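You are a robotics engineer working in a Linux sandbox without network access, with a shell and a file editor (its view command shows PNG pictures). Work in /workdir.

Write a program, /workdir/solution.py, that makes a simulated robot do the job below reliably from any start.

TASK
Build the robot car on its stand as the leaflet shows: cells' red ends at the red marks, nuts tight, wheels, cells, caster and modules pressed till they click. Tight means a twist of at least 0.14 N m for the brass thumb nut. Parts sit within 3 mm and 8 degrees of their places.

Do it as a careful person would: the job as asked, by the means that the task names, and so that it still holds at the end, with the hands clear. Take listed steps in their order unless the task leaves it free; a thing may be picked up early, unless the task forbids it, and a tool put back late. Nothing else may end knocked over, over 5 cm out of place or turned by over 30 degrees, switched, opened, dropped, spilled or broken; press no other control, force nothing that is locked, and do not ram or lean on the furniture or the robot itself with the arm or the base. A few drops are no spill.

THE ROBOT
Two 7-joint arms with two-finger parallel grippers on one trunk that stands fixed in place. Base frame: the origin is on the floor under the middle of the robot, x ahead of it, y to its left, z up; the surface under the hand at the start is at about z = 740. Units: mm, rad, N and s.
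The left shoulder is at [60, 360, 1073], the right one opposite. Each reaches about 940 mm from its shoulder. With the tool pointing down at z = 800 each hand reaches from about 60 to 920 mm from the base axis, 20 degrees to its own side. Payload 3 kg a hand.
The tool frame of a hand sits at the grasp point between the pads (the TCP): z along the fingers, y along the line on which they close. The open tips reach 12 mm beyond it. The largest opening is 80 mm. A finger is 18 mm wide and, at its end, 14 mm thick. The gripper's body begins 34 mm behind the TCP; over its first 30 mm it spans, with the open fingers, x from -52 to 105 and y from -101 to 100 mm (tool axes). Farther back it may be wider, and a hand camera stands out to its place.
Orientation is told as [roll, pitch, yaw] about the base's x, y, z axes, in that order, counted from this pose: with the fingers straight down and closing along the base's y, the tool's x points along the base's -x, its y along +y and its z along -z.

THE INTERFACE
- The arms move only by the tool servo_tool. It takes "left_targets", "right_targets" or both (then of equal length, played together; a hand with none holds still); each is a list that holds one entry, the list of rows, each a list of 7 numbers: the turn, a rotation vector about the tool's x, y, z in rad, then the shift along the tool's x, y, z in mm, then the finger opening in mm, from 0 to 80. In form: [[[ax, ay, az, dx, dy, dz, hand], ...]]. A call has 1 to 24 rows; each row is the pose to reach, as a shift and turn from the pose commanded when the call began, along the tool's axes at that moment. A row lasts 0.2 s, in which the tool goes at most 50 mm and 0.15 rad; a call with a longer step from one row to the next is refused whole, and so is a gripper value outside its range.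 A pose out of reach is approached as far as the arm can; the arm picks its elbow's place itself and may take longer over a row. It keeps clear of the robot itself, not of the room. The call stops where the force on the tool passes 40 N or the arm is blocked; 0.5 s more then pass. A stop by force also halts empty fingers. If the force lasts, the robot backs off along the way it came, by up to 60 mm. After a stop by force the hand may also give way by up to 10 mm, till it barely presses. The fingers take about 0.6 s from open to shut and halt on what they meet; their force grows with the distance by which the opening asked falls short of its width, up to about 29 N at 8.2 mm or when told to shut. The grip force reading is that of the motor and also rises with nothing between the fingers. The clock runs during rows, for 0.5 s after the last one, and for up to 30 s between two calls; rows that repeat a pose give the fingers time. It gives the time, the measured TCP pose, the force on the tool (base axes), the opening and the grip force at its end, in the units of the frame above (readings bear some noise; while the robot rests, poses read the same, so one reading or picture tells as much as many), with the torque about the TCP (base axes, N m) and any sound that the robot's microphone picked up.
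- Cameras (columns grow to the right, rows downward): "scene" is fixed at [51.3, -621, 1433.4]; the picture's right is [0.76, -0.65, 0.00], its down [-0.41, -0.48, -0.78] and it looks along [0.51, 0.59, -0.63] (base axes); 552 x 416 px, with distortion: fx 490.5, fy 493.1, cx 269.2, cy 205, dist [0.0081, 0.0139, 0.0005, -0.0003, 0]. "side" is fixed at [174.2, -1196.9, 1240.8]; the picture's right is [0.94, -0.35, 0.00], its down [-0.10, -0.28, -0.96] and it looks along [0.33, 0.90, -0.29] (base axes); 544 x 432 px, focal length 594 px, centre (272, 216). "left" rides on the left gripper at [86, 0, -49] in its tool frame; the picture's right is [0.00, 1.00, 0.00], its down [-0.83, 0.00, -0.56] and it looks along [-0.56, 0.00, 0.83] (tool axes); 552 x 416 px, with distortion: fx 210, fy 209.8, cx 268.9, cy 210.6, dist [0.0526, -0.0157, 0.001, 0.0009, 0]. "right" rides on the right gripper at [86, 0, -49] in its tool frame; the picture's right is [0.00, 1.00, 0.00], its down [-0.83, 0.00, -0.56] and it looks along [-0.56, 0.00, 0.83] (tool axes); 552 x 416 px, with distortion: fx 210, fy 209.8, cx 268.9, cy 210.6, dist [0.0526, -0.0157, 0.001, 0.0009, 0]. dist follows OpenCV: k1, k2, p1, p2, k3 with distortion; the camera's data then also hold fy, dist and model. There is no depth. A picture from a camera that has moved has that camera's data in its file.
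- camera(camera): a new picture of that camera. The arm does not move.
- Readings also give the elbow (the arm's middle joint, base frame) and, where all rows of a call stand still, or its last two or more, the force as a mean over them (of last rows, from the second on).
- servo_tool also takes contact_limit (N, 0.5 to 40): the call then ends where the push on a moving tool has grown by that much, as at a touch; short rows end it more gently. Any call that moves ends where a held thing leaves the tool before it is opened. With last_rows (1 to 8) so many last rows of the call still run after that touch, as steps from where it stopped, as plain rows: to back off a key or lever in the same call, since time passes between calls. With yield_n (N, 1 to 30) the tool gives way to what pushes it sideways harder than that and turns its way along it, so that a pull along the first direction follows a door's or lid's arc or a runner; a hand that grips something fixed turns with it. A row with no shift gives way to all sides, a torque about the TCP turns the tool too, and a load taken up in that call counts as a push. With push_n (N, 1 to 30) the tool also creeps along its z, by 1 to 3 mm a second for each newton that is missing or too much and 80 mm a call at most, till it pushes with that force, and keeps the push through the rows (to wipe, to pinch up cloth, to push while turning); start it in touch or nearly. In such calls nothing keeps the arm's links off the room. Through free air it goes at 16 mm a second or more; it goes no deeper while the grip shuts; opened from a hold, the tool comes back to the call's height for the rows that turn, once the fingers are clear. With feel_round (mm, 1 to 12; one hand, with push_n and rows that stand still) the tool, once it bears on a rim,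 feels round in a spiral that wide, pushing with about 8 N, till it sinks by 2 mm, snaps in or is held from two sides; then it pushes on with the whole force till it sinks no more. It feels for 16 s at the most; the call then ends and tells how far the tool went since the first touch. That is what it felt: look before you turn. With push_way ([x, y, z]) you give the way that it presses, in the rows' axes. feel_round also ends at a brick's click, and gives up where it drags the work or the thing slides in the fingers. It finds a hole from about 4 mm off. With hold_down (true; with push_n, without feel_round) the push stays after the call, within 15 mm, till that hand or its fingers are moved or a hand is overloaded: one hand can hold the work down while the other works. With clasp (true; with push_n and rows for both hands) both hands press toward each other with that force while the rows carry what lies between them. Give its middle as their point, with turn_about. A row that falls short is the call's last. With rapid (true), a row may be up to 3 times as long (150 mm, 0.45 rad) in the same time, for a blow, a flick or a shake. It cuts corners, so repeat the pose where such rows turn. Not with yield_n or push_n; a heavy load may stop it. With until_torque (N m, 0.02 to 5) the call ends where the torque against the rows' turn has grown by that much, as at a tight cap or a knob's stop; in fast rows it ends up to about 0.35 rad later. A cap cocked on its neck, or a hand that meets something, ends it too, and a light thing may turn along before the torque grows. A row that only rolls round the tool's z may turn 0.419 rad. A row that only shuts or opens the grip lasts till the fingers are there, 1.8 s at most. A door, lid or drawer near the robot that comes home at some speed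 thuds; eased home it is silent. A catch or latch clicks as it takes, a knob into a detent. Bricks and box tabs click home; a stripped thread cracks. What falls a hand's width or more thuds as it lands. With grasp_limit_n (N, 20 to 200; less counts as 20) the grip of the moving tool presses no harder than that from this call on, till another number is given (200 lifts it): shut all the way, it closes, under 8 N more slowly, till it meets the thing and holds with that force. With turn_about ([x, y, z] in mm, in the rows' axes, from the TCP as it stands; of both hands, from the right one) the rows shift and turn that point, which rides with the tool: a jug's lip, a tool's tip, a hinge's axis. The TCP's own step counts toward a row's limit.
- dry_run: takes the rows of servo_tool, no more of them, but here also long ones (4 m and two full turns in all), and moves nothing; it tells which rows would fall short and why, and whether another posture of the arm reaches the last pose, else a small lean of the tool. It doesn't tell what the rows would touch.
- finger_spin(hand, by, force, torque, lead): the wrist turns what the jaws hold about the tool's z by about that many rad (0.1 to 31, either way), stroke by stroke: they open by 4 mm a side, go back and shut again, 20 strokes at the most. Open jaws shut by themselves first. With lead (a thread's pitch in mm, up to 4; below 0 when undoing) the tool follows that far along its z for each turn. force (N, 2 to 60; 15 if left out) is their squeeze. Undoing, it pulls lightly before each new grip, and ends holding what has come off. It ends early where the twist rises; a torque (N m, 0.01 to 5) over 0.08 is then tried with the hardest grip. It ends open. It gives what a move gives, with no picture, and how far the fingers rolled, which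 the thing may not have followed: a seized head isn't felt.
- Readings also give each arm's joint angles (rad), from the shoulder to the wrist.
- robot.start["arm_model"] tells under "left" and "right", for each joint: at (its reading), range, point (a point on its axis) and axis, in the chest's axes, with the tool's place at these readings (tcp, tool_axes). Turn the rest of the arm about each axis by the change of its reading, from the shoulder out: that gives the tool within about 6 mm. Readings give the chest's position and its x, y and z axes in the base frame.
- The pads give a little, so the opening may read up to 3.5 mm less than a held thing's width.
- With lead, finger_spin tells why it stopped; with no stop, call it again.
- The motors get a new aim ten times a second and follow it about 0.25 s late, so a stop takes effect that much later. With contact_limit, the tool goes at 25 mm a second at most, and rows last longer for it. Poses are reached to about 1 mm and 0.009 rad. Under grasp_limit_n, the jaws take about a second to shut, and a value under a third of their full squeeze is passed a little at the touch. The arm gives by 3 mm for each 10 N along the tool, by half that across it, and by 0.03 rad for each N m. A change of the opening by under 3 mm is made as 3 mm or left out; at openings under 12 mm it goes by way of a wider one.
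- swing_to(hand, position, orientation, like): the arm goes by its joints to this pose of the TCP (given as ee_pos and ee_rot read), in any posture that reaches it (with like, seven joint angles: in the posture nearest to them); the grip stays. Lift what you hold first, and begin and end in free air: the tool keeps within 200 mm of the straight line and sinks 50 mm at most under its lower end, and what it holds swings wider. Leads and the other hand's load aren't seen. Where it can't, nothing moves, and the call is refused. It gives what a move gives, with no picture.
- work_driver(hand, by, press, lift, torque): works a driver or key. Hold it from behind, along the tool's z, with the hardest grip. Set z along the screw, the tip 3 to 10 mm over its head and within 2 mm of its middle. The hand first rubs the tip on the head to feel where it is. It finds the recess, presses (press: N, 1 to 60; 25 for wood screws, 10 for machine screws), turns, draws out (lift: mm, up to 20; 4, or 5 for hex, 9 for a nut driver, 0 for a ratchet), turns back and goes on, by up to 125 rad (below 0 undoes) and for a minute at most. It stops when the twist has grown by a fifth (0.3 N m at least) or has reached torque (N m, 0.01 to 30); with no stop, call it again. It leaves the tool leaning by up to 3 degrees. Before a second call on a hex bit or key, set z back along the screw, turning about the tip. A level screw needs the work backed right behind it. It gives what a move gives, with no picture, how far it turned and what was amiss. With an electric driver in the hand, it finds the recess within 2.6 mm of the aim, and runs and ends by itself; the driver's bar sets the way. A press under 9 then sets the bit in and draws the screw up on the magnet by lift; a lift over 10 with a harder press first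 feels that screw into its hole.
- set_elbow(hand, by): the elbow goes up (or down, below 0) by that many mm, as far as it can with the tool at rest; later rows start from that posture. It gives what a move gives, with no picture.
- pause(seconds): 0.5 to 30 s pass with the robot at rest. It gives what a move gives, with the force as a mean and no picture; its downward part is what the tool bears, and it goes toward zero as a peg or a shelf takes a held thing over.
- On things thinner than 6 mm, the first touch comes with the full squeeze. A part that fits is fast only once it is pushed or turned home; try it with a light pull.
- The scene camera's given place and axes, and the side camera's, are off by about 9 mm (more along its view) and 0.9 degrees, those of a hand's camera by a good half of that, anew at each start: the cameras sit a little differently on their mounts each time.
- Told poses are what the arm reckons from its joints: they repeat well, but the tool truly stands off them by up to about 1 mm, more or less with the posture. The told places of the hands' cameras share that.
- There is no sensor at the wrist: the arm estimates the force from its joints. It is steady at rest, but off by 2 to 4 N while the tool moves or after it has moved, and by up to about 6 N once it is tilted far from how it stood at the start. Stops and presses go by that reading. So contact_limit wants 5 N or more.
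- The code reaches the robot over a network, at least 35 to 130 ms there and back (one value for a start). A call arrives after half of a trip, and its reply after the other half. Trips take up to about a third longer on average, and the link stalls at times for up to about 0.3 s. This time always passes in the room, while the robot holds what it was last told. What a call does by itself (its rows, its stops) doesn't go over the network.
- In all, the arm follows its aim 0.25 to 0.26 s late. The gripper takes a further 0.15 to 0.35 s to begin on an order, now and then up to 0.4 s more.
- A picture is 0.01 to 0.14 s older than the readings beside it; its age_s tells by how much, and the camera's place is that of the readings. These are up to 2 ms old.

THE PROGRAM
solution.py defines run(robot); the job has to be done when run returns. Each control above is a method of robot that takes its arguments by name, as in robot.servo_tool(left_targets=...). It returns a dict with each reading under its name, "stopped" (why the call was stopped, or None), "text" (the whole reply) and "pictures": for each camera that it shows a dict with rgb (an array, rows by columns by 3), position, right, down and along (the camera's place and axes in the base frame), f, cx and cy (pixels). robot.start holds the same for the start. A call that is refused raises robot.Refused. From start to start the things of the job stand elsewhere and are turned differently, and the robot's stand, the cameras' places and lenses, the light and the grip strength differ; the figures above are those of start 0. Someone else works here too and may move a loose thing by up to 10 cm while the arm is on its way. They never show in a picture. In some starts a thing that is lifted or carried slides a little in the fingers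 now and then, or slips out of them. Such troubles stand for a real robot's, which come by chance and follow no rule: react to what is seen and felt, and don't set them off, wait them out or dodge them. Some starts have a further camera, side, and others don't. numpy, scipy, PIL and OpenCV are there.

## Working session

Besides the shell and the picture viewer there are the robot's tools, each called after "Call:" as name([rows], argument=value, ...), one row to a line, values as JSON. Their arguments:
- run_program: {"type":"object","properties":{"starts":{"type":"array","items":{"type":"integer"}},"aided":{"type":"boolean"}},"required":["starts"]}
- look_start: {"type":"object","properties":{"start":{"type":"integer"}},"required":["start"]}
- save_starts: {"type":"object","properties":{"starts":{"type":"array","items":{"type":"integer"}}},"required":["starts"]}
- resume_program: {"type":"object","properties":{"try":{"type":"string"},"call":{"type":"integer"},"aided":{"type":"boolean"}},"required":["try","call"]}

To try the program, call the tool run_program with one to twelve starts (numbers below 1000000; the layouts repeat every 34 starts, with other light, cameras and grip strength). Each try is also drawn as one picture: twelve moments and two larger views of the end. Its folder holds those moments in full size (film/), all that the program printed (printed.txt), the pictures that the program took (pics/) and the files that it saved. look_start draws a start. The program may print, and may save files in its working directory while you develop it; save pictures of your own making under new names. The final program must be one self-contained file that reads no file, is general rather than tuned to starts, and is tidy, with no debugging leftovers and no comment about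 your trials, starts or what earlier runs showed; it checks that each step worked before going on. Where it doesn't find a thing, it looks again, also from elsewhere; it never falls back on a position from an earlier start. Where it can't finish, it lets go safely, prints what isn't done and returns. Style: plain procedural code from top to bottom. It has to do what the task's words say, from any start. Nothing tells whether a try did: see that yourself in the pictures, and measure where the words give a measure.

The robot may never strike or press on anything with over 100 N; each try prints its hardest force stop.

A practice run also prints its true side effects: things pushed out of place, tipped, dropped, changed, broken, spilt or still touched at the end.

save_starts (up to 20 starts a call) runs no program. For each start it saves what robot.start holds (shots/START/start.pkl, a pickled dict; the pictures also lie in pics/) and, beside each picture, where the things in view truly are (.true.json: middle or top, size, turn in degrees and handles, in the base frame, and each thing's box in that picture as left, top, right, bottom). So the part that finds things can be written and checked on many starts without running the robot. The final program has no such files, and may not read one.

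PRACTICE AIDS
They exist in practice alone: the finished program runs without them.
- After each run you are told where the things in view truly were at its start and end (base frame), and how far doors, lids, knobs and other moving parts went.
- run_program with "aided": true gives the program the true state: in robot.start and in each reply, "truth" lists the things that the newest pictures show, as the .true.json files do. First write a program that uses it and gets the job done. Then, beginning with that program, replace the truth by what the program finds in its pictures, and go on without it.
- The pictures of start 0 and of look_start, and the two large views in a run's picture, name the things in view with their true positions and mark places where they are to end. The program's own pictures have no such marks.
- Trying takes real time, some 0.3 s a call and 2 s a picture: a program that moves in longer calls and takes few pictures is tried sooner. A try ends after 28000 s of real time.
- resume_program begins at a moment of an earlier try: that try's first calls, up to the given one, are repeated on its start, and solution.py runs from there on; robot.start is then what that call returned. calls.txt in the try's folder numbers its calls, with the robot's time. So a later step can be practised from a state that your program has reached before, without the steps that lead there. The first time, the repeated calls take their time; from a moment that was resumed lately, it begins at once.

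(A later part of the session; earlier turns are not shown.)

```bash
cd /workdir; sed -n 1,290p src/i_job.py
```

```text
# ---------------------------------------------------------------- taking and putting down

def take_aim(world, thing, plan):
    """Brings the open hand over a part and measures where that lies. Gives the pose in which to grip it."""
    arm, kind = plan["arm"], thing["kind"]
    set_fingers(world, arm, plan["width"] + 24)
    swing(world, arm, plan["above"])
    views = two_views(world, arm, middle_at(thing))
    if not spot_again(world, thing, views, 25 + 0.6 * radius_of(kind)):
        show(views, thing, [])
        raise Surprise("it is not where it was")
    lean = 3 if may_lean(thing) else 0.4
    thing["pose"] = same_twin(kind, refine(world, thing, views, (2, 2, 0.6, lean, lean, 4))[0], plan["pose"])
    log("found", inverse(plan["pose"]) @ thing["pose"])
    if gap_between(kind, thing["pose"], plan["pose"]) > 8 or not has_room(world, arm, thing["pose"] @ plan["grip"], plan["opening"], cloud_without(world, thing)):
        show(views, thing, [])
        raise Surprise("it lies otherwise than thought")
    arm["order"] = plan["opening"]
    glide(world, arm, frame(22 * way_off(thing["pose"] @ plan["grip"])) @ thing["pose"] @ plan["grip"])
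    views.append(look(world, arm))
    if is_gone(world, thing, views[-1]):
        show(views, thing, [])
        thing.update(state="lost", sure=False)
        raise Surprise("it has been moved")
    thing["pose"] = same_twin(kind, refine(world, thing, views, (1, 1, 0.4, lean, lean, 2), (1.2, 1, 1))[0], plan["pose"])
    log("hover", inverse(plan["pose"]) @ thing["pose"])
    show(views, thing, neighbours(world, thing))
    return thing["pose"] @ plan["grip"]


def pick(world, thing, plan):
    """Takes a part up, and notes how it looks in the hand."""
    arm = plan["arm"]
    goal = take_aim(world, thing, plan)
    glide(world, arm, frame(16 * way_off(goal)) @ goal)
    if not glide(world, arm, frame(4 * way_off(goal)) @ goal, pace=3, contact_limit=7):
        glide(world, arm, goal, pace=1, contact_limit=7)
    log("down", inverse(goal) @ arm["tool"], arm["force"])
    if (arm["tool"] - goal)[2, 3] > 2:
        raise Setback("the fingers met something")
    off, out = inverse(arm["tool"]) @ goal, way_out(world, thing)
    set_fingers(world, arm, 0)
    log("shut", arm["opening"], plan["width"], inverse(goal) @ arm["tool"], arm["force"])
    if not plan["width"] - 3.5 < arm["opening"] < (plan["opening"] - 2 if plan["askew"] else plan["width"] + 1.5):
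        set_fingers(world, arm, plan["opening"])
        raise Setback("the fingers did not take it as planned")
    gripped = frame(off[:3, 3] * (1, 0, 1), turn_of(off) * (0, 1, 0)) @ inverse(plan["grip"])
    thing.update({"state": "held", "in hand": gripped, "gripped": gripped, "plan": plan, "taken at": arm["tool"],
                  "clicks": world["clicks"], "tight": False, "tries": 0})
    arm["load"] = thing
    lift(world, arm, 4, pace=4)
    view = look(world, arm)
    thing["first seen"], thing["first agreement"] = in_hand(arm, view, gripped)
    log("first", thing["first agreement"], rel(thing["kind"], thing["first seen"], gripped))
    show_load([view], arm)
    if out.any() and has_room(world, arm, frame(out) @ arm["tool"], arm["opening"], cloud_without(world, thing)):
        goal = frame(out) @ goal
        glide(world, arm, shift(z=4) @ goal, pace=4)
    glide(world, arm, shift(z=RISE) @ goal, pace=15)


def let_go(world, arm, opening):
    thing, arm["load"] = arm["load"], None
    thing.update(pose=arm["tool"] @ thing["in hand"], state="loose")
    set_fingers(world, arm, opening)


def lay_down(world, arm, goal):
    """Lowers the held part till it rests, lets it go and sees how it came to lie."""
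    thing = arm["load"]
    glide(world, arm, shift(z=14) @ goal)
    glide(world, arm, shift(z=-0.3) @ goal, pace=1.5, contact_limit=5)
    log("set", (arm["tool"] - goal)[:3, 3], arm["force"])
    let_go(world, arm, thing["plan"]["opening"])
    lift(world, arm, 20, pace=8)
    glide(world, arm, shift(z=RISE) @ goal)
    thing["pose"] = settled(world, thing["kind"], thing["pose"])
    views = [look(world, arm)]
    log("laid", thing["pose"])
    spot_again(world, thing, views, 40)
    log("rests", thing["pose"], thing["state"], thing["sure"])
    show(views, thing, [])


def set_down(world, thing, plan):
    """Takes the held part to its free spot."""
    arm = plan["arm"]
    swing(world, arm, plan["over"])
    if not plan["askew"]:
        locate_load(arm, look(world, arm))
    goal = plan["goal"] @ inverse(thing["in hand"])
    if not has_room(world, arm, goal, plan["opening"], cloud_without(world, thing)):
        goal = plan["goal"] @ plan["grip"]
    thing["spots"].append(goal[:2, 3])
    lay_down(world, arm, goal)


def rise_clear(world, arm):
    """Lifts a hand that stands low, till it is above the things."""
    height = TABLE + 85 - arm["tool"][2, 3] + 45 * (length((arm["tool"] - world["car"]["pose"])[:2, 3]) < 130)
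    if height > 5:
        glide(world, arm, shift(z=height) @ arm["tool"], pace=5, contact_limit=15)


def recover(world):
    """After a setback: lifts the hands clear, and puts what they hold back where it came from."""
    for arm in world["arms"].values():
        for _ in range(3):
            try:
                rise_clear(world, arm)
                if arm["load"]:
                    swing(world, arm, arm["load"]["plan"]["above"])
                    lay_down(world, arm, arm["load"]["taken at"])
                break
            except Setback as setback:
                log("SETBACK in recover", setback)
                continue
        else:
            raise Failure("the hand can't be freed")


# ---------------------------------------------------------------- fitting

SPOTS = sorted(itertools.product((0, 1.7, -1.7), repeat=2), key=lambda spot: abs(spot[0]) + 1.1 * abs(spot[1]))


def has_clicked(world, thing):
    return world["clicks"] > thing["clicks"]


def short_of(arm, goal, way):
    return (goal - arm["tool"])[:3, 3] @ way


def push(world, arm, way, force, aside=np.zeros(3), **options):
    turn = arm["tool"][:3, :3]
    rows = [[0, 0, 0, *(min(k / 3, 1) * aside @ turn), arm["order"]] for k in range(1, 8)]
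    return play(world, arm, rows, push_n=force, push_way=(way @ turn).tolist(), **options)


def press(world, arm, thing, way, most=30):
    """Pushes harder by steps till the part clicks, making up for the arm's give to the side; then eases off."""
    start, aside = arm["tool"][:3, 3], np.zeros(3)
    for force in (5, 9, 13, 17, 21, 25, 30):
        drift = start - arm["tool"][:3, 3]
        if has_clicked(world, thing) or force > most or drift @ way < -12 or length(np.cross(drift, way)) > 3:
            break
        more = np.clip(aside + drift - way * (drift @ way), -2, 2) - aside
        push(world, arm, way, force, more)
        aside += more
        log("  press", force, arm["tool"][:3, 3] - start, arm["force"], arm["opening"])
    push(world, arm, way, 1, -0.7 * aside)
    log("  eased", arm["tool"][:3, 3] - start, arm["force"])


def reseat_car(world):
    """Draws the car back by its studs when it has come to sit on a post of its stand, so that it drops between the posts."""
    car, stand, cloud = world["car"]["pose"], settled(world, "chassis", np.median(world["seated"], 0)), cloud_without(world, None)
    for stud in (50 * X, -50 * X):
        move = (carry(stand, stud) - carry(car, stud) + 30 * car[:3, 2]) * (1, 1, 0)
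        tools = [hand_pose(carry(car, stud + 39 * Z), closing, Z, lean) for closing in (Y, -Y) for lean in UPRIGHT[0]]
        opening = GRIPS["nut"][1] + 12
        arm, above, tool = either_hand(world, tools, opening, cloud, np.array([4 * abs(tool[2, 0]) for tool in tools]))
        set_fingers(world, arm, opening)
        swing(world, arm, above)
        glide(world, arm, shift(z=20) @ tool)
        if glide(world, arm, tool, pace=2, contact_limit=7):
            lift(world, arm, 2)
        set_fingers(world, arm, 0)
        glide(world, arm, frame(move) @ arm["tool"], pace=0.7, contact_limit=7)
        log("shove", move, (arm["tool"] - tool)[:3, 3], arm["force"], arm["opening"])
        set_fingers(world, arm, opening)
        lift(world, arm, RISE)
    move_car(world, stand @ inverse(car))


def check_seated(world):
    """Puts the car right if it was last seen askew."""
    if length(world["car"]["pose"][:2, 2]) > 0.018 and world["nudges"] < 4:
        world["nudges"] += 1
        reseat_car(world)
        raise Surprise("the car sat askew on its stand")


def measure_seat(world, thing, step, plan):
    """Looks at a part's seat while the hand is still empty."""
    arm = plan["arm"]
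    set_fingers(world, arm, 80)
    swing(world, arm, plan["over"])
    views = two_views(world, arm, seat_of(step)[:3, 3])
    locate_host(world, step["host"], views)
    check_seated(world)
    thing["seen before"] = arm, plan["over"], views, seat_of(step)


def line_up(world, thing, step, plan, views):
    """Holds a part just short of its seat. Gives the hand's pose with the part at home."""
    arm, host, way = plan["arm"], step["host"], step["way"]
    view = look(world, arm)
    locate_load(arm, view)
    show_load([view], arm)
    for back in (5, 2):
        goal = host["pose"] @ plan["seat"] @ inverse(thing["in hand"])
        room = has_room(world, arm, frame(-way * (step["short"] + 0.5)) @ goal, plan["width"] + 2, cloud_without(world, thing))
        if not room or angle_between(thing["kind"], thing["in hand"], thing["gripped"]) > 22:
            raise Setback("it has slid in the fingers")
        near = frame(-way * (step["depth"] + back)) @ goal
        if back == 2:
            settle(world, arm, near)
            log("aim", inverse(near) @ arm["tool"], arm["force"])
            return goal
        if way[2] == 0 and arm["tool"][2, 3] > near[2, 3] + 35:
            glide(world, arm, shift(z=35) @ near)
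        glide(world, arm, near, pace=20)
        if thing["kind"] != "deck":
            views = views + [look(world, arm)]
            locate_host(world, host, views)
            show(views, host, neighbours(world, host))


def find_entry(world, thing, step, arm, goal, rim):
    """Moves the held part toward its seat till it bears. If that is on the rim, it tries all round, and stays where it went deepest."""
    way, shorts = step["way"], {}
    across = np.cross(way, arm["tool"][:3, 1])
    for spot in (*SPOTS, None):
        spot = spot or min(shorts, key=shorts.get)
        aim = frame(spot[0] * across + spot[1] * np.cross(way, across)) @ goal
        if shorts:
            glide(world, arm, frame(-2.5 * way) @ arm["tool"], pace=3)
            glide(world, arm, frame(-way * (max(shorts.values()) + 2)) @ aim, pace=3)
        glide(world, arm, frame(-way * step["short"]) @ aim, pace=1.5, contact_limit=6)
        log("peck" if shorts else "in", (arm["tool"] - goal)[:3, 3], arm["force"])
        shorts[spot] = short_of(arm, goal, way)
        if has_clicked(world, thing) or shorts[spot] < max(rim, shorts[0, 0] - 3):
            return


def slide_in(world, thing, step, arm, goal):
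    """Moves the held part into its seat, feeling round if it lands on the rim, and presses it if it clicks in the hand. Tells whether it is in."""
    way, rim = step["way"], step["short"] + 2.7 if thing["kind"] in ("cell", "motor") else max(step["depth"] - 2, 3.2)
    find_entry(world, thing, step, arm, goal, rim)
    for again in (False, True):
        if not has_clicked(world, thing) and (again or short_of(arm, goal, way) > rim):
            push(world, arm, way, 10, feel_round=3)
            log("feel", (arm["tool"] - goal)[:3, 3], arm["force"])
        if length(np.cross((arm["tool"] - goal)[:3, 3], way)) > 6 and not has_clicked(world, thing):
            break
        entered = short_of(arm, goal, way) <= rim or has_clicked(world, thing)
        if entered and thing["kind"] == "deck" and short_of(arm, goal, way) > 1.5:
            press(world, arm, thing, way, 9)
        if thing["kind"] in ("cell", "motor", "deck", "nut"):
            return entered
        if entered or again:
            press(world, arm, thing, way)
        if has_clicked(world, thing):
            return True
    return False


def nut_grip(nut, closing, lean):
    """A tool pose on a nut, with the grasp point on its axis."""
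    tool = hand_pose(nut[:3, 3], closing, Z, lean)
    return shift(*(nut - tool)[:2, 3], nut[2, 3] + GRIPS["nut"][3][0][1] - lowest_tip(tool, Z, 20)) @ tool


def turn_by_strokes(world, arm, turn):
    """Turns a nut with the hand leaning, for a stud that the upright hand can't reach."""
    yaws = np.arange(70, -71, -5)
    tools = np.array([frame(arm["tool"][:3, 3]) @ spin(Z, yaw) @ frame(turn=arm["tool"][:3, :3]) for yaw in yaws])
    reached = solve_joints(arm, tools, np.tile(arm["joints"], (len(tools), 1)))[1] & (wrist_reach(arm, tools) < LONGEST - 4)
    if reached.sum() < 5:
        raise Setback("there is no room to turn it")
    first, last = tools[reached][[0, -1]]
    stroke = np.radians(np.ptp(yaws[reached]))
    log("strokes", np.degrees(stroke))
    for k in range(int(turn / stroke) + 1):
        sunk = [shift(z=-min(PITCH * count * stroke / (2 * np.pi), THREAD * turn / 39)) for count in (k, k + 1)]
        glide(world, arm, sunk[0] @ first)
        set_fingers(world, arm, 0)
        glide(world, arm, sunk[1] @ last)
        log("  stroke", k, (arm["tool"] - sunk[1] @ last)[:3, 3], arm["force"], arm["opening"])
        set_fingers(world, arm, GRIPS["nut"][1] + 8)
    glide(world, arm, sunk[1] @ tools[reached][reached.sum() // 2])


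def screw_down(world, arm, thing):
    """Turns a nut that sits on its stud till the twist tells that it is tight. Tells whether it did."""
    tools = [nut_grip(thing["pose"], arm["tool"][:3, 1] * (1, 1, 0) / length(arm["tool"][:2, 1]), lean) for lean in (0, 20, -20)]
```

```bash
cd /workdir; sed -n 291,543p src/i_job.py; cat dev/t64.py dev/t65.py; cat dev/dbg.py
```

```text
    reach = wrist_reach(arm, np.array(tools))
    upright = reach[0] < LONGEST
    settle(world, arm, tools[0 if upright else reach.argmin()])
    for attempt in range(4):
        if upright:
            reply = order(world, "finger_spin", hand=arm["side"], by=31, force=15, torque=0.16, lead=PITCH)
            log("spin", reply["stopped"], reply["fingers rolled"], (arm["tool"] - tools[0])[:3, 3])
            if not reply["stopped"]:
                continue
        else:
            turn_by_strokes(world, arm, 4 if attempt else 42)
        reply = order(world, "finger_spin", hand=arm["side"], by=1 if upright else 0.3, force=30, torque=0.2)
        log("tighten", reply["stopped"], reply["fingers rolled"], (arm["tool"] - tools[0])[:3, 3])
        if "twist" in (reply["stopped"] or ""):
            return True
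    return False


def put_in(world, thing, step, plan):
    """Takes the held part to its seat and leaves it there."""
    arm, kind, way, views = plan["arm"], thing["kind"], step["way"], thing["seen before"][2]
    swing(world, arm, plan["over"])
    for again in (False, True):
        goal = line_up(world, thing, step, plan, views)
        if slide_in(world, thing, step, arm, goal):
            break
        glide(world, arm, frame(-way * (step["depth"] + 5)) @ goal, pace=3, contact_limit=15)
        if again:
            raise Setback("it would not go in")
        lift(world, arm, 45)
        if kind != "deck":
            views = two_views(world, arm, seat_of(step)[:3, 3])
    cloud = cloud_without(world, thing)
    free = [more for more in (8, 14, 20) if has_room(world, arm, arm["tool"], plan["width"] + more + 2, cloud)]
    let_go(world, arm, plan["width"] + (8 if kind == "nut" else max(free, default=4)))
    thing["tight"] = kind == "nut" and screw_down(world, arm, thing)
    thing["pose"] = seat_of(step)
    if way[2] == 0:
        glide(world, arm, frame(-way * (step["depth"] + 10)) @ arm["tool"], pace=8)
    lift(world, arm, 25, pace=8)
    lift(world, arm, 35)


def lies_in_seat(thing, step):
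    """Whether a loose part stands in its seat, so that it only has to be pressed or screwed home."""
    kind, seat, way = thing["kind"], seat_of(step), step["way"]
    off = middle_at(thing) - carry(seat, middle_of(MODELS[kind]))
    return length(np.cross(off, way)) < 4.5 and -4 < -off @ way < step["depth"] + 2 and angle_between(kind, thing["pose"], seat) < 15


def sits_home(world, thing, step):
    """Looks whether a part that gives no click sits in its seat."""
    arm, over = thing["seen before"][:2]
    set_fingers(world, arm, 80)
    swing(world, arm, over)
    views = two_views(world, arm, seat_of(step)[:3, 3])
    locate_host(world, step["host"], views)
    thing["pose"] = seat_of(step)
    pose, agreement = refine(world, thing, views, (2, 2, 3, 3, 3, 3), (2, 1.5, 1.2, 1, 1))
    log("check", agreement, inverse(thing["pose"]) @ pose, gap_between(thing["kind"], pose, thing["pose"]))
    show(views, dict(thing, pose=pose), neighbours(world, thing))
    return agreement > 0.58 and (pose - thing["pose"])[2, 3] < 1.4 and gap_between(thing["kind"], pose, thing["pose"]) < 3


def press_with_tips(world, thing, step, most):
    """Presses a part that lies loose in its seat with the shut fingertips. Tells how far short of home they stay."""
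    arm, above, tool = plan_press(world, thing, step)
    way = step["way"]
    set_fingers(world, arm, 0)
    swing(world, arm, above)
    glide(world, arm, frame(20 * (Z - way)) @ tool)
    glide(world, arm, frame(-20 * way) @ tool, pace=5, contact_limit=10)
    glide(world, arm, tool, pace=2, contact_limit=6)
    log("touch", (arm["tool"] - tool)[:3, 3], arm["force"])
    if short_of(arm, tool, way) < step["depth"] + 4:
        press(world, arm, thing, way, most)
        if thing["kind"] == "cell" and not has_clicked(world, thing):
            for along in (3, -6, 3):
                push(world, arm, way, 9, along * seat_of(step)[:3, 0])
                log("  rub", (arm["tool"] - tool)[:3, 3], arm["force"])
            press(world, arm, thing, way, most)
    left = short_of(arm, tool, way)
    log("pressed", left)
    glide(world, arm, frame(-20 * way) @ tool, pace=8)
    lift(world, arm, 40)
    return left


def screw_again(world, thing, step):
    """Takes a new hold on a nut that sits on its stud, and screws it down. Tells whether it is tight."""
    cloud, seat = cloud_without(world, thing), seat_of(step)
    options = [(*seat_options(world, step, arm, grip, cloud), arm) for arm in world["arms"].values() for grip, _ in fitting_grips(step)]
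    cost, _, over, arm = min(options, key=lambda option: option[0])
    if cost == np.inf:
        return False
    set_fingers(world, arm, GRIPS["nut"][1] + 8)
    swing(world, arm, over)
    thing["pose"] = shift(z=np.clip((thing["pose"] - seat)[2, 3] + 1, 1, THREAD + 1)) @ seat
    tight = screw_down(world, arm, thing)
    lift(world, arm, RISE, pace=8)
    return tight


def make_fast(world, thing, step):
    """Sees to it that a part that lies in its seat is home and fast there. Tells whether it is."""
    if thing["kind"] == "nut":
        return thing["tight"] or screw_again(world, thing, step)
    if thing["kind"] in ("motor", "deck"):
        return sits_home(world, thing, step) or abs(press_with_tips(world, thing, step, 13)) < 2.5
    if not has_clicked(world, thing):
        press_with_tips(world, thing, step, 21 if thing["kind"] == "cell" else 30)
    return has_clicked(world, thing)


# ---------------------------------------------------------------- the job

def move_part(world, thing, plan, step=None):
    """Carries a plan out. A grip that fails, or that brings one surprise after another, is shunned from then on."""
    log_plan(step, plan)
    try:
        if "seat" in plan:
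            measure_seat(world, thing, step, plan)
        pick(world, thing, plan)
        if "seat" in plan:
            put_in(world, thing, step, plan)
        else:
            set_down(world, thing, plan)
    except Setback as setback:
        thing["setbacks"] += 1
        if not isinstance(setback, Surprise) or thing["setbacks"] > 2:
            world["shunned"].append(plan["pose"] @ plan["grip"])
            thing["sure"] = False
        raise


def find_lost(world):
    for thing in list(world["things"]):
        if thing["state"] == "lost":
            hunt(world, thing)


def fetch(world, thing):
    """Moves a part to a free spot. Tells whether that could be done."""
    for _ in range(5):
        try:
            find_lost(world)
            make_sure(world, thing)
            plan = plan_fetch(world, thing)
            if plan:
                move_part(world, thing, plan)
            return plan is not None
        except Setback as setback:
            log("SETBACK", setback)
            recover(world)
    return False


def make_room(world, thing):
    """Moves the nearest neighbour of a part out of the way. Tells whether there was one to move."""
    near = cKDTree(cloud_of([thing])[1:])
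    others = [(near.query(cloud_of([other])[1::5])[0].min(), other) for other in world["things"] if other["state"] == "loose" and other is not thing]
    return any(gap < 90 and fetch(world, other) for gap, other in sorted(others, key=lambda pair: pair[0]))


def do_step(world, step):
    """Fits one part, with all that has to be done for it first. Gives that part."""
    world["shunned"], doubted = [], False
    for _ in range(12):
        try:
            find_lost(world)
            thing = next_part(world, step)
            if lies_in_seat(thing, step) and "seen before" in thing and thing["tries"] < 2:
                thing["tries"] += 1
                if make_fast(world, thing, step):
                    thing.update(pose=seat_of(step), state="fitted")
                    del thing["seen before"]
                    return thing
                thing["state"] = "lost"
                continue
            if any([fetch(world, other) for other in in_the_way(world, step)]):
                continue
            make_sure(world, thing)
            if thing["kind"] == "motor":
                thing["home"] = seat_of(step)
            plan = plan_move(world, thing, step)
            if plan:
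                move_part(world, thing, plan, step)
            elif not doubted:
                log("NO PLAN")
                thing["sure"], doubted = False, True
            elif not make_room(world, thing):
                break
        except Setback as setback:
            log("SETBACK", setback)
            recover(world)
    raise Failure(f"the {step['name']} can't be fitted")


def prepare(world):
    """Finds all parts, and fetches those that the growing car would shut in."""
    for higher in (0, 50):
        if "car" not in world:
            survey(world, higher)
    if "car" not in world:
        raise Failure("the chassis can't be found")
    world["done"]["chassis"] = world["car"]
    find_lost(world)
    for thing in shut_in_later(world, leaflet_steps()):
        fetch(world, thing)


def look_over(world):
    """Sees to it that the finished car sits properly on its stand."""
    for _ in range(4):
        try:
            views = look_at(world, carry(world["car"]["pose"], (-24, 0, POST)), 190, lambda way: 12 * (1 - way @ X))
            locate_host(world, world["done"]["deck"], views)
            show(views, world["car"], neighbours(world, world["car"]))
            return check_seated(world)
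        except Setback as setback:
            log("SETBACK", setback)
            recover(world)
    raise Failure("the car sits askew on its stand")


def stand_clear(world):
    """Lets go of what a hand may still hold, where it comes to bear, and parks the arms."""
    for arm in world["arms"].values():
        try:
            if arm["load"]:
                glide(world, arm, shift(z=TABLE + 13 - arm["tool"][2, 3]) @ arm["tool"], pace=5, contact_limit=6)
                let_go(world, arm, arm["opening"] + 8)
                lift(world, arm, RISE, pace=8)
            if not is_parked(arm):
                swing(world, arm, arm["parked"])
        except Setback as setback:
            print(f"The {arm['side']} arm stays where it is: {setback}.")


def run(robot):
    world = {"robot": robot, "arms": {side: arm_from(robot.start, side) for side in ("left", "right")},
             "things": [], "done": {}, "shunned": [], "clicks": 0, "nudges": 0}
    note(world, robot.start)
    try:
        prepare(world)
        for step in leaflet_steps():
            world["done"][step["name"]] = do_step(world, dict(step, host=world["done"][step["host"]]))
        look_over(world)
        print("The car is built.")
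    except (Failure, Setback) as failure:
        missing = [step["name"] for step in leaflet_steps() if step["name"] not in world["done"]]
        print(f"Stopped: {failure}. Parts not fitted: {', '.join(missing) or 'none'}.")
    stand_clear(world)
from sv import *
w,t,c=pickle.load(open('/workdir/runs/028_start61/world_0684.pk','rb'))
arm=w['arms']['right']; cloud=cloud_without(w,None); arm['opening']=76.6
for th in w['things']:
    if th['state']!='fitted': print(th['kind'],th['state'],np.round(middle_at(th)))
thing=[t for t in w['things'] if t['kind']=='controller'][0]
step=[s for s in leaflet_steps() if s['name']=='controller'][0]; step=dict(step,host=w['done']['deck'])
p=plan_move(w,thing,step); print(p['above'],chain(arm,p['above'][None])[0][0][:3,3])
a=np.array([-0.318, 0.815, 0.0, 1.583, -0.394, 0.913, -0.944]); J=np.linspace(a,p['above'],13)
T=chain(arm,J)[0]
for j,tool,g in zip(J,T,posture_gaps(w,arm,J,cloud)):
    o=carry(tool,np.r_[HAND_SKIN,tip_corners(76)]); print(j,tool[:3,3].round(),round(g,1),o.min(0).round(),o.max(0).round())
print(w['leaflet'],w['car']['pose'][:3,3])
print('direct',posture_gaps(w,arm,np.linspace(arm['parked'],p['above'],25),cloud).round())
print('arm',arm_gaps(w,arm,np.linspace(arm['parked'],p['above'],25),cloud).round())
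from sv import *
w,t,c=pickle.load(open('/workdir/runs/028_start76/world_0031.pk','rb'))
thing=[t for t in w['things'] if t['kind']=='buzzer'][0]; print(thing['pose'],w['leaflet'][:3],w['car']['pose'][:3,3])
cloud=cloud_without(w,None); car=car_cloud(w); none=cloud_of([])
for side,arm in w['arms'].items():
  for k,(pt,cl,wd) in enumerate(HOLDS['buzzer']):
    line=thing['pose'][:3,:3]@cl
    if abs(line[2])>.7: continue
    for sg in (1,-1):
      for lean in (0,10,20,27,32,-10,-20,-30,-40,-51):
        tool=hand_pose(carry(thing['pose'],pt),sg*line,Z,lean); op=wd+8
        tool=shift(z=max(0,741.5-lowest_tip(tool,Z,op)))@tool
        r=wrist_reach(arm,tool[None])[0]
        if r<830: print(side,k,sg,lean,round(r),'car',round(hand_gap({},tool,op,car),1),'room',round(hand_gap(w,tool,op,none),1),'table',table_gaps(tool[None],op).round(1))


# ================================================================ DEV ONLY
import pickle, time, json, os, glob, traceback
np.set_printoptions(precision=1, suppress=True, linewidth=200)
class D: calls = 0; n = 0; t = 0; name = 'start'; cpu0 = time.process_time(); real0 = time.time(); file = None; k = 0
def fmt(a):
    if isinstance(a, np.ndarray) and a.shape == (4, 4): return '[' + ' '.join(f'{v:.1f}' for v in a[:3, 3]) + ' | ' + ' '.join(f'{v:.1f}' for v in np.degrees(turn_of(a))) + ']'
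    if isinstance(a, np.ndarray): return '(' + ' '.join(f'{v:.1f}' for v in a.ravel()) + ')'
    if isinstance(a, float): return f'{a:.2f}'
    return str(a)
def log(*a):
    if D.file is None: D.file = open('log.txt', 'a')
    D.file.write(f'{D.calls} ' + ' '.join(fmt(x) for x in a) + '\n'); D.file.flush()
def rel(kind, a, b): m = middle_of(MODELS[kind]); return frame(carry(a, m) - carry(b, m), (a @ inverse(b))[:3, :3])
def lean_of(T): return np.degrees(np.arccos(np.clip(-T[2, 2], -1, 1))) * np.sign(-T[2, 0])
def log_plan(step, p):
    end = p['goal'] if 'goal' in p else step['host']['pose'] @ p['seat']
    log('PLAN', 'set' if 'goal' in p else 'fit', p['arm']['side'], 'ASKEW' * p['askew'], f"lean {lean_of(p['pose'] @ p['grip']):.0f}>{lean_of(end @ p['grip']):.0f} w {p['width']} cost {p['cost']:.0f}", p['pose'][:3, 3], end[:3, 3])
def slim(v): return {'rgb': v['rgb'].astype(np.uint8), 'camera': v['camera'], 'lens': (v['lens']['matrix'], v['lens']['dist']), 'opening': v.get('opening'), 'hand': [(next((k for k, m in MODELS.items() if m is h[0]), None), h[1]) for h in v['hand']]}
def kind_of(m): return next(k for k, x in MODELS.items() if x is m)
def show(views, thing, others):
    D.n += 1; log('show', D.n)
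    pickle.dump({'views': [slim(v) for v in views], 'items': [(thing['kind'], thing['pose'])] + [(kind_of(m), p) for m, p in others], 'name': D.name}, open(f'show{D.n:03d}.pk', 'wb'))
def show_load(views, arm):
    show([dict(v, camera=arm['mount'], hand=v['hand'][:1]) for v in views], {'kind': arm['load']['kind'], 'pose': arm['load']['in hand']}, [])
_view_of = view_of
def view_of(picture, tool, mount, opening): return dict(_view_of(picture, tool, mount, opening), opening=opening)
_take_stock = take_stock
def take_stock(world, views):
    D.n += 1; pickle.dump({'views': [slim(v) for v in views], 'items': [], 'name': 'stock'}, open(f'show{D.n:03d}.pk', 'wb'))
    _take_stock(world, views); log('stock', D.n, 'lost:', [t['kind'] for t in world['things'] if t['state'] == 'lost'])
class Stop(BaseException): pass
def checkpoint(world, step):
    D.name = step['name']; D.k += 1
    log(f'=== {D.name} t={D.t:.0f} cpu={time.process_time() - D.cpu0:.0f} real={time.time() - D.real0:.0f}')
    [t.pop('seen before', None) for t in world['things']]; pickle.dump(({k: v for k, v in world.items() if k != 'robot'}, D.t, D.calls), open(f'world_{D.calls:04d}.pk', 'wb'))
    if CONFIG.get('until') == D.name: raise Stop()
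class Spy:
    def __init__(s, robot): s.robot = robot; s.start = robot.start; s.Refused = robot.Refused
    def __getattr__(s, name):
        def call(**kw):
            t0 = time.time()
            if t0 - D.real0 > CONFIG.get('real', 3900): log('REAL TIME CUT'); raise Stop()
            try: r = getattr(s.robot, name)(**kw)
            except s.Refused as e: log('REFUSED', name, str(e)[:300]); D.calls += CONFIG.get('count_refused', 0); raise
            D.calls += 1; D.t = r.get('t', D.t)
            with open('texts.txt', 'a') as f: f.write(f"{D.calls} {name} real={time.time() - t0:.1f} pics={list(r.get('pictures', {}))} { {k: v for k, v in kw.items() if 'targets' not in k and k not in ('like', 'position', 'orientation')} } {r.get('text')!r}\n")
            if r.get('stopped') and 'contact_limit' not in kw: log('STOPPED', name, r['stopped'])
            for line in (r.get('text') or '').split('\n'):
                if any(w in line.lower() for w in ('sound', 'click', 'thud', 'heard', 'microphone')): log('SOUND', line[:200])
            return r
        return call
CONFIG = json.load(open('/workdir/dev/config.json'))
_prepare, _run, _steps, _do_step, _survey, _stand_clear, _line_up, _locate_host = prepare, run, leaflet_steps, do_step, survey, stand_clear, line_up, locate_host
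def leaflet_steps(): return [s for s in _steps() if s['name'] not in CONFIG.get('skip', [])]
def survey(world, higher):
    _survey(world, higher); checkpoint(world, {'name': 'prepare'})
def prepare(world):
    robot = world['robot']
    if robot.start['t'] < 0.5: return _prepare(world)
    best = None
    for folder in CONFIG['resume']:
        for f in glob.glob(f'/workdir/runs/{folder}/world_*.pk'):
            w, t, calls = pickle.load(open(f, 'rb'))
            e = abs(t - robot.start['t']) + sum(np.abs(a['joints'] - robot.start[h + '_joint angles']).sum() * 100 for h, a in w['arms'].items())
            if best is None or e < best[0]: best = (e, w, calls, f)
    log('resumed', best[3], best[0]); world.update(best[1]); D.calls = best[2]; D.t = robot.start['t']; note(world, robot.start)
    world.setdefault('nudges', 0); world.setdefault('seated', [pickle.load(open(f, 'rb'))[0]['car']['pose'] for f in sorted(glob.glob(f"/workdir/runs/021_start{CONFIG['resume'][0][9:]}/world_*.pk"))[:6]])
    for t in world['things']:
        for k, v in {'sure': t['kind'] != 'lamp', 'spots': [], 'tries': 0, 'vain hunts': 0, 'setbacks': 0, 'clicks': np.inf, 'tight': False}.items(): t.setdefault(k, v)
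    if not world['done']: _prepare(world)
def do_step(world, step):
    if step['name'] in world['done']: return world['done'][step['name']]
    checkpoint(world, step); thing = _do_step(world, step); log('DONE', step['name']); return thing
def stand_clear(world):
    checkpoint(world, {'name': 'end'})
    if 'car' in world and CONFIG.get('final_look', 1) and not any(a['load'] for a in world['arms'].values()):
        try:
            views = [v for way in (X, -Y) for v in look_at(world, world['car']['pose'][:3, 3] + (-24, 0, 30), 190, lambda d: 12 * (1 - d @ way))[:1]]
            show(views, world['car'], neighbours(world, world['car']))
        except Setback: pass
    _stand_clear(world)
DROPPED = set()
def line_up(world, thing, step, plan, views):
    goal = _line_up(world, thing, step, plan, views)
    if D.name in CONFIG.get('drop', []) and D.name not in DROPPED:
        DROPPED.add(D.name); arm = plan['arm']; r = np.random.default_rng(int(D.t * 10)); off = r.uniform((-25, -25, 25), (25, 25, 50)) * (r.uniform() < .7 or (0.02, 0.02, 0))
        if step['way'][2] == 0: off[1] = -abs(off[1]) * step['way'][1]
        log('DROP', off); lift(world, arm, off[2]); glide(world, arm, shift(*off[:2]) @ arm['tool']); t = arm['load']; pose = arm['tool'] @ t['in hand']; arm['load'] = None
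        set_fingers(world, arm, plan['width'] + 8); lift(world, arm, 40); set_fingers(world, arm, 0)
        t.update(pose=pose, state='lost', sure=False); raise Surprise('dropped on purpose')
    return goal
def run(robot):
    try: _run(Spy(robot))
    except Stop: pass
    except Exception: log(traceback.format_exc()); print(traceback.format_exc()[-700:])
    log(f'END t={D.t:.0f} cpu={time.process_time() - D.cpu0:.0f} real={time.time() - D.real0:.0f}')
```

View /workdir/start0/pics/000_side.png

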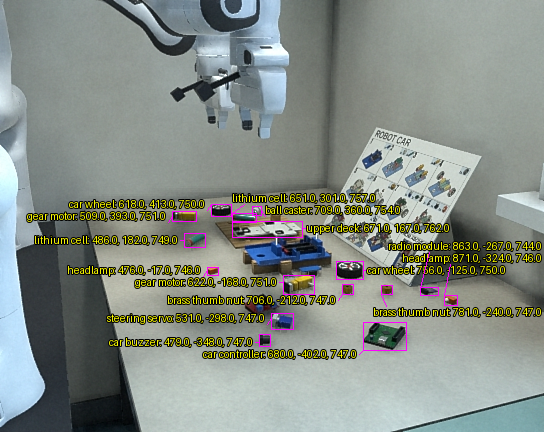

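```bash
cd /workdir; ls shots | head -50 | tr '\n' ' '; ls runs | tail -25 | tr '\n' ' '; ls runs/028_start61 | head -30 | tr '\n' ' '; cat dev/sv.py; cat src/b_steps.py
```

```text
0 1 10 11 12 13 14 15 16 17 18 19 2 20 21 22 23 24 25 26 27 28 29 3 30 31 32 33 4 5 6 7 8 9 026_start57 026_start58 026_start59 027_start60 027_start61 027_start62 027_start63 027_start64 027_start65 027_start66 027_start67 027_start68 027_start69 028_start61 028_start65 028_start70 028_start71 028_start72 028_start73 028_start74 028_start75 028_start76 028_start77 028_start78 028_start79 calls.txt film film.png log.txt pics printed.txt show001.pk show002.pk show003.pk show004.pk show005.pk show006.pk show007.pk show008.pk show009.pk show010.pk show011.pk show012.pk show013.pk show014.pk show015.pk show016.pk show017.pk show018.pk show019.pk show020.pk show021.pk show022.pk show023.pk show024.pk # sv.py folder n[:views] ... [-z zoom] [-m margin] [-raw]
from d0 import *
def unslim(v):
    M,dist=v['lens'];lens=lens_of({'f':M[0,0],'fy':M[1,1],'cx':M[0,2],'cy':M[1,2],'dist':dist,'rgb':v['rgb']})
    hand=[(MODELS[k] if k else finger_models(round(v['opening'],1)),p) for k,p in v['hand']]
    free=np.ones(v['rgb'].shape[:2],bool);free[int(project(lens,carry(v['hand'][0][1],(18,0,-37)))[0,1]):]=False
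    return {'lens':lens,'rgb':v['rgb'].astype(np.float32),'camera':v['camera'],'hand':hand,'open':free,'opening':v['opening']}
def shown(folder,n):
    d=pickle.load(open(f'/workdir/runs/{folder}/show{int(n):03d}.pk','rb'))
    return [unslim(v) for v in d['views']],d['items'],d['name']
if __name__=='__main__':
    a=sys.argv[2:];z=3;m=14;raw=False;ims=[]
    if '-z' in a: i=a.index('-z');z=int(a[i+1]);del a[i:i+2]
    if '-m' in a: i=a.index('-m');m=int(a[i+1]);del a[i:i+2]
    if '-raw' in a: a.remove('-raw');raw=True
    for x in a:
        folder=sys.argv[1]
        if '/' in x: folder,x=x.split('/')
        n,_,sel=x.partition(':');vs,items,name=shown(folder,n)
        for k,v in enumerate(vs):
            if sel and str(k) not in sel: continue
            ims.append(overlay(v,[(MODELS[kk],p) for kk,p in items],z,m,text=f'{n}:{k} {name}',lines=not raw))
    tile(ims,'s',1500)


# ---------------------------------------------------------------- the leaflet

def leaflet_steps():
    """Each part with what it goes onto, its seat there, the way and depth it goes in, and how far short of home the hand lets go."""
    def step(name, kind, host, seat, depth, short=0.0, way=-Z, **more):
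        return dict(more, name=name, kind=kind, host=host, seat=seat, depth=depth, short=short, way=way)

    return [
        step("caster", "caster", "chassis", shift(-86.9), 15, 1.0),
        step("left cell", "cell", "chassis", shift(7.4, 12.5, 9.4), 9, 5.5),
        step("right cell", "cell", "chassis", shift(7.4, -12.5, 9.4), 9, 10.0, rolls=(10, 15, 20)),
        step("left motor", "motor", "chassis", shift(12.25, 39.25, 11.2), 18, 4.0),
        step("right motor", "motor", "chassis", shift(12.25, -39.25, 11.2) @ spin(X, 180), 18, 4.0),
        step("left wheel", "wheel", "left motor", shift(21, 15) @ ALONG_Y, 9, way=-Y, rolls=(0, 8, -8, 16, -16)),
        step("right wheel", "wheel", "right motor", shift(21, 15) @ ALONG_Y, 9, way=Y, rolls=(0, 8, -8, 16, -16)),
        step("deck", "deck", "chassis", shift(z=POST), 17.4),
        step("front nut", "nut", "deck", shift(-50, 0, DECK), 13.8),
        step("rear nut", "nut", "deck", shift(50, 0, DECK), 13.8),
        step("servo", "servo", "deck", shift(-78.7, 0, DECK), 5.4),
        step("controller", "controller", "deck", shift(-0.4, 0, DECK), 4),
        step("radio", "radio", "deck", shift(-3.3, 39.9, DECK), 5.4),
        step("buzzer", "buzzer", "deck", shift(-3.3, -39.9, DECK), 5.4),
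        step("left lamp", "lamp", "deck", shift(-100.2, 19.8, DECK), 5.4),
        step("right lamp", "lamp", "deck", shift(-100.2, -19.8, DECK), 5.4),
        step("driver", "driver", "controller", shift(-6, 0, 6), 8.3),
        step("sonar", "sonar", "servo", shift(z=29), 4.9),
    ]
```

```bash
cd /workdir; for f in t55 t57 t58 d0; do echo "--- $f"; cat dev/$f.py; done; grep -l "true.json" dev/*.py | tr '\n' ' '
```

```text
--- t55
from d0 import *
import re
for run in sorted(glob.glob('/workdir/runs/026_start*')):
    w,t,c=pickle.load(open(sorted(glob.glob(run+'/world_*.pk'))[1],'rb'))
    out=[]
    for h in('left','right'):
        arm=w['arms'][h];J=[];K=[]
        for l in open(run+'/texts.txt'):
            m=re.search(h+r'_joint angles: (\[[^\]]*\])',l)
            if m: J.append(json.loads(m[1]));K.append(l.split()[1])
        J=np.array(J);B=link_balls(arm,J);g=(room_gaps(w,B)-LINK_RADII).min(1)
        T,_,P=chain(arm,J);s=np.array([k=='servo_tool' for k in K[1:]])&(np.abs(np.diff(J,axis=0)).max(1)>.02)
        Q=solve_joints(arm,T[1:][s],J[:-1][s])[0];e=np.linalg.norm(chain(arm,Q)[2][:,3]-P[1:][s,3],axis=1)
        out.append(f'{h} gap {np.sort(g)[[0,5,30]].round()} err {np.percentile(e,[50,95,100]).round()}')
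    print(run[-2:],w['car']['pose'][:2,3].round(),*out)
for h in('left','right'):
    arm=w['arms'][h];print(link_balls(arm,arm['at'][None])[0][:4].round().tolist(),chain(arm,arm['at'][None])[2][0,:4].round().tolist())
--- t57
import re,glob,sys,numpy as np,collections
np.set_printoptions(precision=1,suppress=True)
R=collections.defaultdict(list)
vec=lambda l:np.array([float(x) for x in re.search(r'\(([^)]*)\)',l)[1].split()])
for f in sorted(sum([glob.glob(f'/workdir/runs/{p}*/log.txt') for p in sys.argv[1:]],[])):
    step='';cur=None
    for l in open(f):
        w=l.split()
        if len(w)<2: continue
        if w[1]=='===': step=' '.join(w[2:-3])
        if w[1]=='PLAN': hand=w[3][0]
        if w[1]=='in': cur={'run':f.split('/')[3][-2:]+hand,'in':vec(l),'feel':[],'snap':False};R[step].append(cur)
        elif cur and w[1]=='feel': cur['feel'].append(vec(l))
        elif cur and 'snap' in l: cur['snap']=True
        elif w[1] in('DONE','SETBACK','aim','touch'): cur=None
for s,L in R.items():
    print(s,len(L),'in z',' '.join(f"{c['in'][1 if 'wheel' in s else 2]:.1f}" for c in L))
    for c in L:
        if c['feel']: print('    ',c['run'],c['in'],*c['feel'],'snap'*c['snap'])
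--- t58
import re,glob,sys
n=[0,0,0]
for f in sorted(sum([glob.glob(f'/workdir/runs/{p}*/log.txt') for p in sys.argv[1:]],[])):
    L=open(f).read().split('\n');step=''
    for i,l in enumerate(L):
        w=l.split()
        if len(w)<2: continue
        if w[1]=='===': step=' '.join(w[2:-3])
        if w[1]=='PLAN': plan=w[2];prev=0;felt=False
        if w[1]=='first': first=w[2];prev=0
        if w[1]=='in': felt=True
        if w[1]=='load':
            near='base' in L[i+1] or 'ASKEW' in L[i+1];px=float(w[4])
            k=2 if near else plan=='fit';n[k]+=1
            if plan=='fit' and px>2 and not felt:
                nxt=next((x for x in L[i+1:i+9] if ' in (' in x or 'SETBACK' in x),'')
                print(f.split('/')[3][1:3]+f.split('/')[3][9:],w[0],step,'NEAR' if near else 'high',f'prev {prev:.1f} px {px:.1f} agr {first}>{w[2]}',re.findall(r'\[[^\]]*\]',l)[1].replace('-0.0','0').replace('0.0','0'),nxt[-22:] if near else '')
            prev=px
print(n)
--- d0
import sys,glob,pickle,time,json
for f in sorted(glob.glob('/workdir/src/*.py')): exec(compile(open(f).read(),f,'exec'))
LOG=[]
def log(*a): LOG.append(a)
np.set_printoptions(precision=2,suppress=True,linewidth=170)
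N=frame((86,0,-49),Rotation.from_matrix(np.array([[0,1,0],[-.8268,0,-.5625],[-.5625,0,.8268]]).T).as_matrix())
def load(s,pat):
    return [pickle.load(open(f,'rb')) for f in sorted(glob.glob(f'/workdir/runs/010_start{s}/*{pat}.pkl'))]
def truth(s): return json.load(open(f'/workdir/shots/{s%34}/pics/000_scene.true.json'))['things']
from scipy.spatial.transform import Rotation as Rot
MOUNTS=pickle.load(open('/workdir/dev/mounts.pkl','rb'))
def V(s,pat): return [dict(view_of(p,frame(*p['tool']),MOUNTS[s,p['hand']],p['gap']),p=p) for p in load(s,pat)]
def tile(ims,out,W=1900):
    rows=[];cur=[]
    for i in ims:
        if cur and sum(c.shape[1] for c in cur)+i.shape[1]>W: rows.append(cur);cur=[]
        cur.append(i)
    rows.append(cur);R=[]
    W=max(sum(c.shape[1] for c in r) for r in rows)
    for r in rows:
        h=max(c.shape[0] for c in r);a=np.zeros((h,W,3),np.uint8);x=0
        for c in r: a[:c.shape[0],x:x+c.shape[1]]=c;x+=c.shape[1]
        R.append(a)
    cv2.imwrite('/workdir/v/'+out+'.png',np.vstack(R))
def overlay(v,things,z=4,margin=10,win=None,text=None,lines=True):
    lens=v['lens'];items=items_in(v,*things[0],things[1:])
    if win is None: win=window_of(lens,carry(items[0][1],corners_of(items[0][0])),margin)
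    img=v['rgb'][win[1]:win[3],win[0]:win[2]]
    if not img.size: return np.zeros((10,10,3),np.uint8)
    img=(255*(np.clip(cv2.resize(img,None,fx=z,fy=z,interpolation=cv2.INTER_CUBIC),0,255)/255)**0.7).astype(np.uint8)
    ys,xs=np.mgrid[:img.shape[0],:img.shape[1]]
    uv=np.stack([(xs+0.5+0.5)/z-0.5+win[0],(ys+0.5+0.5)/z-0.5+win[1]],-1)
    fl=cv2.undistortPoints(uv.reshape(-1,1,2),lens['matrix'],lens['dist']).reshape(1,*xs.shape,2)
    M=lens['matrix'].copy();M[:2,2]=(M[:2,2]-win[:2]+0.5)*z-0.5;M[0,0]*=z;M[1,1]*=z
    L=dict(matrix=M,dist=lens['dist'],rays=np.stack([fl[...,0],fl[...,1],np.ones(fl.shape[:3])]).astype(np.float32),size=np.array(xs.shape[::-1]))
    lab=draw(L,items,np.r_[0,0,L['size']],1)['label'][0]
    e=np.zeros(lab.shape,bool);e[1:]|=lab[1:]!=lab[:-1];e[:,1:]|=lab[:,1:]!=lab[:,:-1]
    if lines: img[e]=(img[e]*0.35+np.array([0,255,60])*0.65).astype(np.uint8)
    img=img[::-1,::-1,::-1].copy()
    if text: cv2.putText(img,text,(2,11),0,.38,(0,0,0),3);cv2.putText(img,text,(2,11),0,.38,(0,255,255),1)
    return img
def mkworld(s):
    st=pickle.load(open(f'/workdir/shots/{s}/start.pkl','rb'));arms={h:arm_from(st,h) for h in('left','right')}
    th=[{'kind':k,'pose':T,'state':'fixed' if k=='chassis' else 'loose'} for k,T in pickle.load(open(f'/workdir/dev/things{s}.pkl','rb'))]
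    th.append({'kind':'board','pose':th[1]['pose'].copy(),'state':'fixed'})
    w={'arms':arms,'things':th,'car':th[0],'leaflet':pickle.load(open(f'/workdir/dev/leaf{s}.pkl','rb'))}
    w['board']=th[-1]
    th[1]['pose']=settled({},'deck',th[1]['pose']);th[-1]['pose']=th[1]['pose'].copy()
    for t in th[:-1]: t['pose']=settled(w,t['kind'],t['pose'])
    for h,a in arms.items():
        a['opening']=80.;a['tool']=frame((330,330*a['sign'],1080),np.diag([-1.,1,-1]));a['joints']=solve_joints(a,a['tool'][None],a['at'][None])[0][0]
    return w
dev/d0.py 
```

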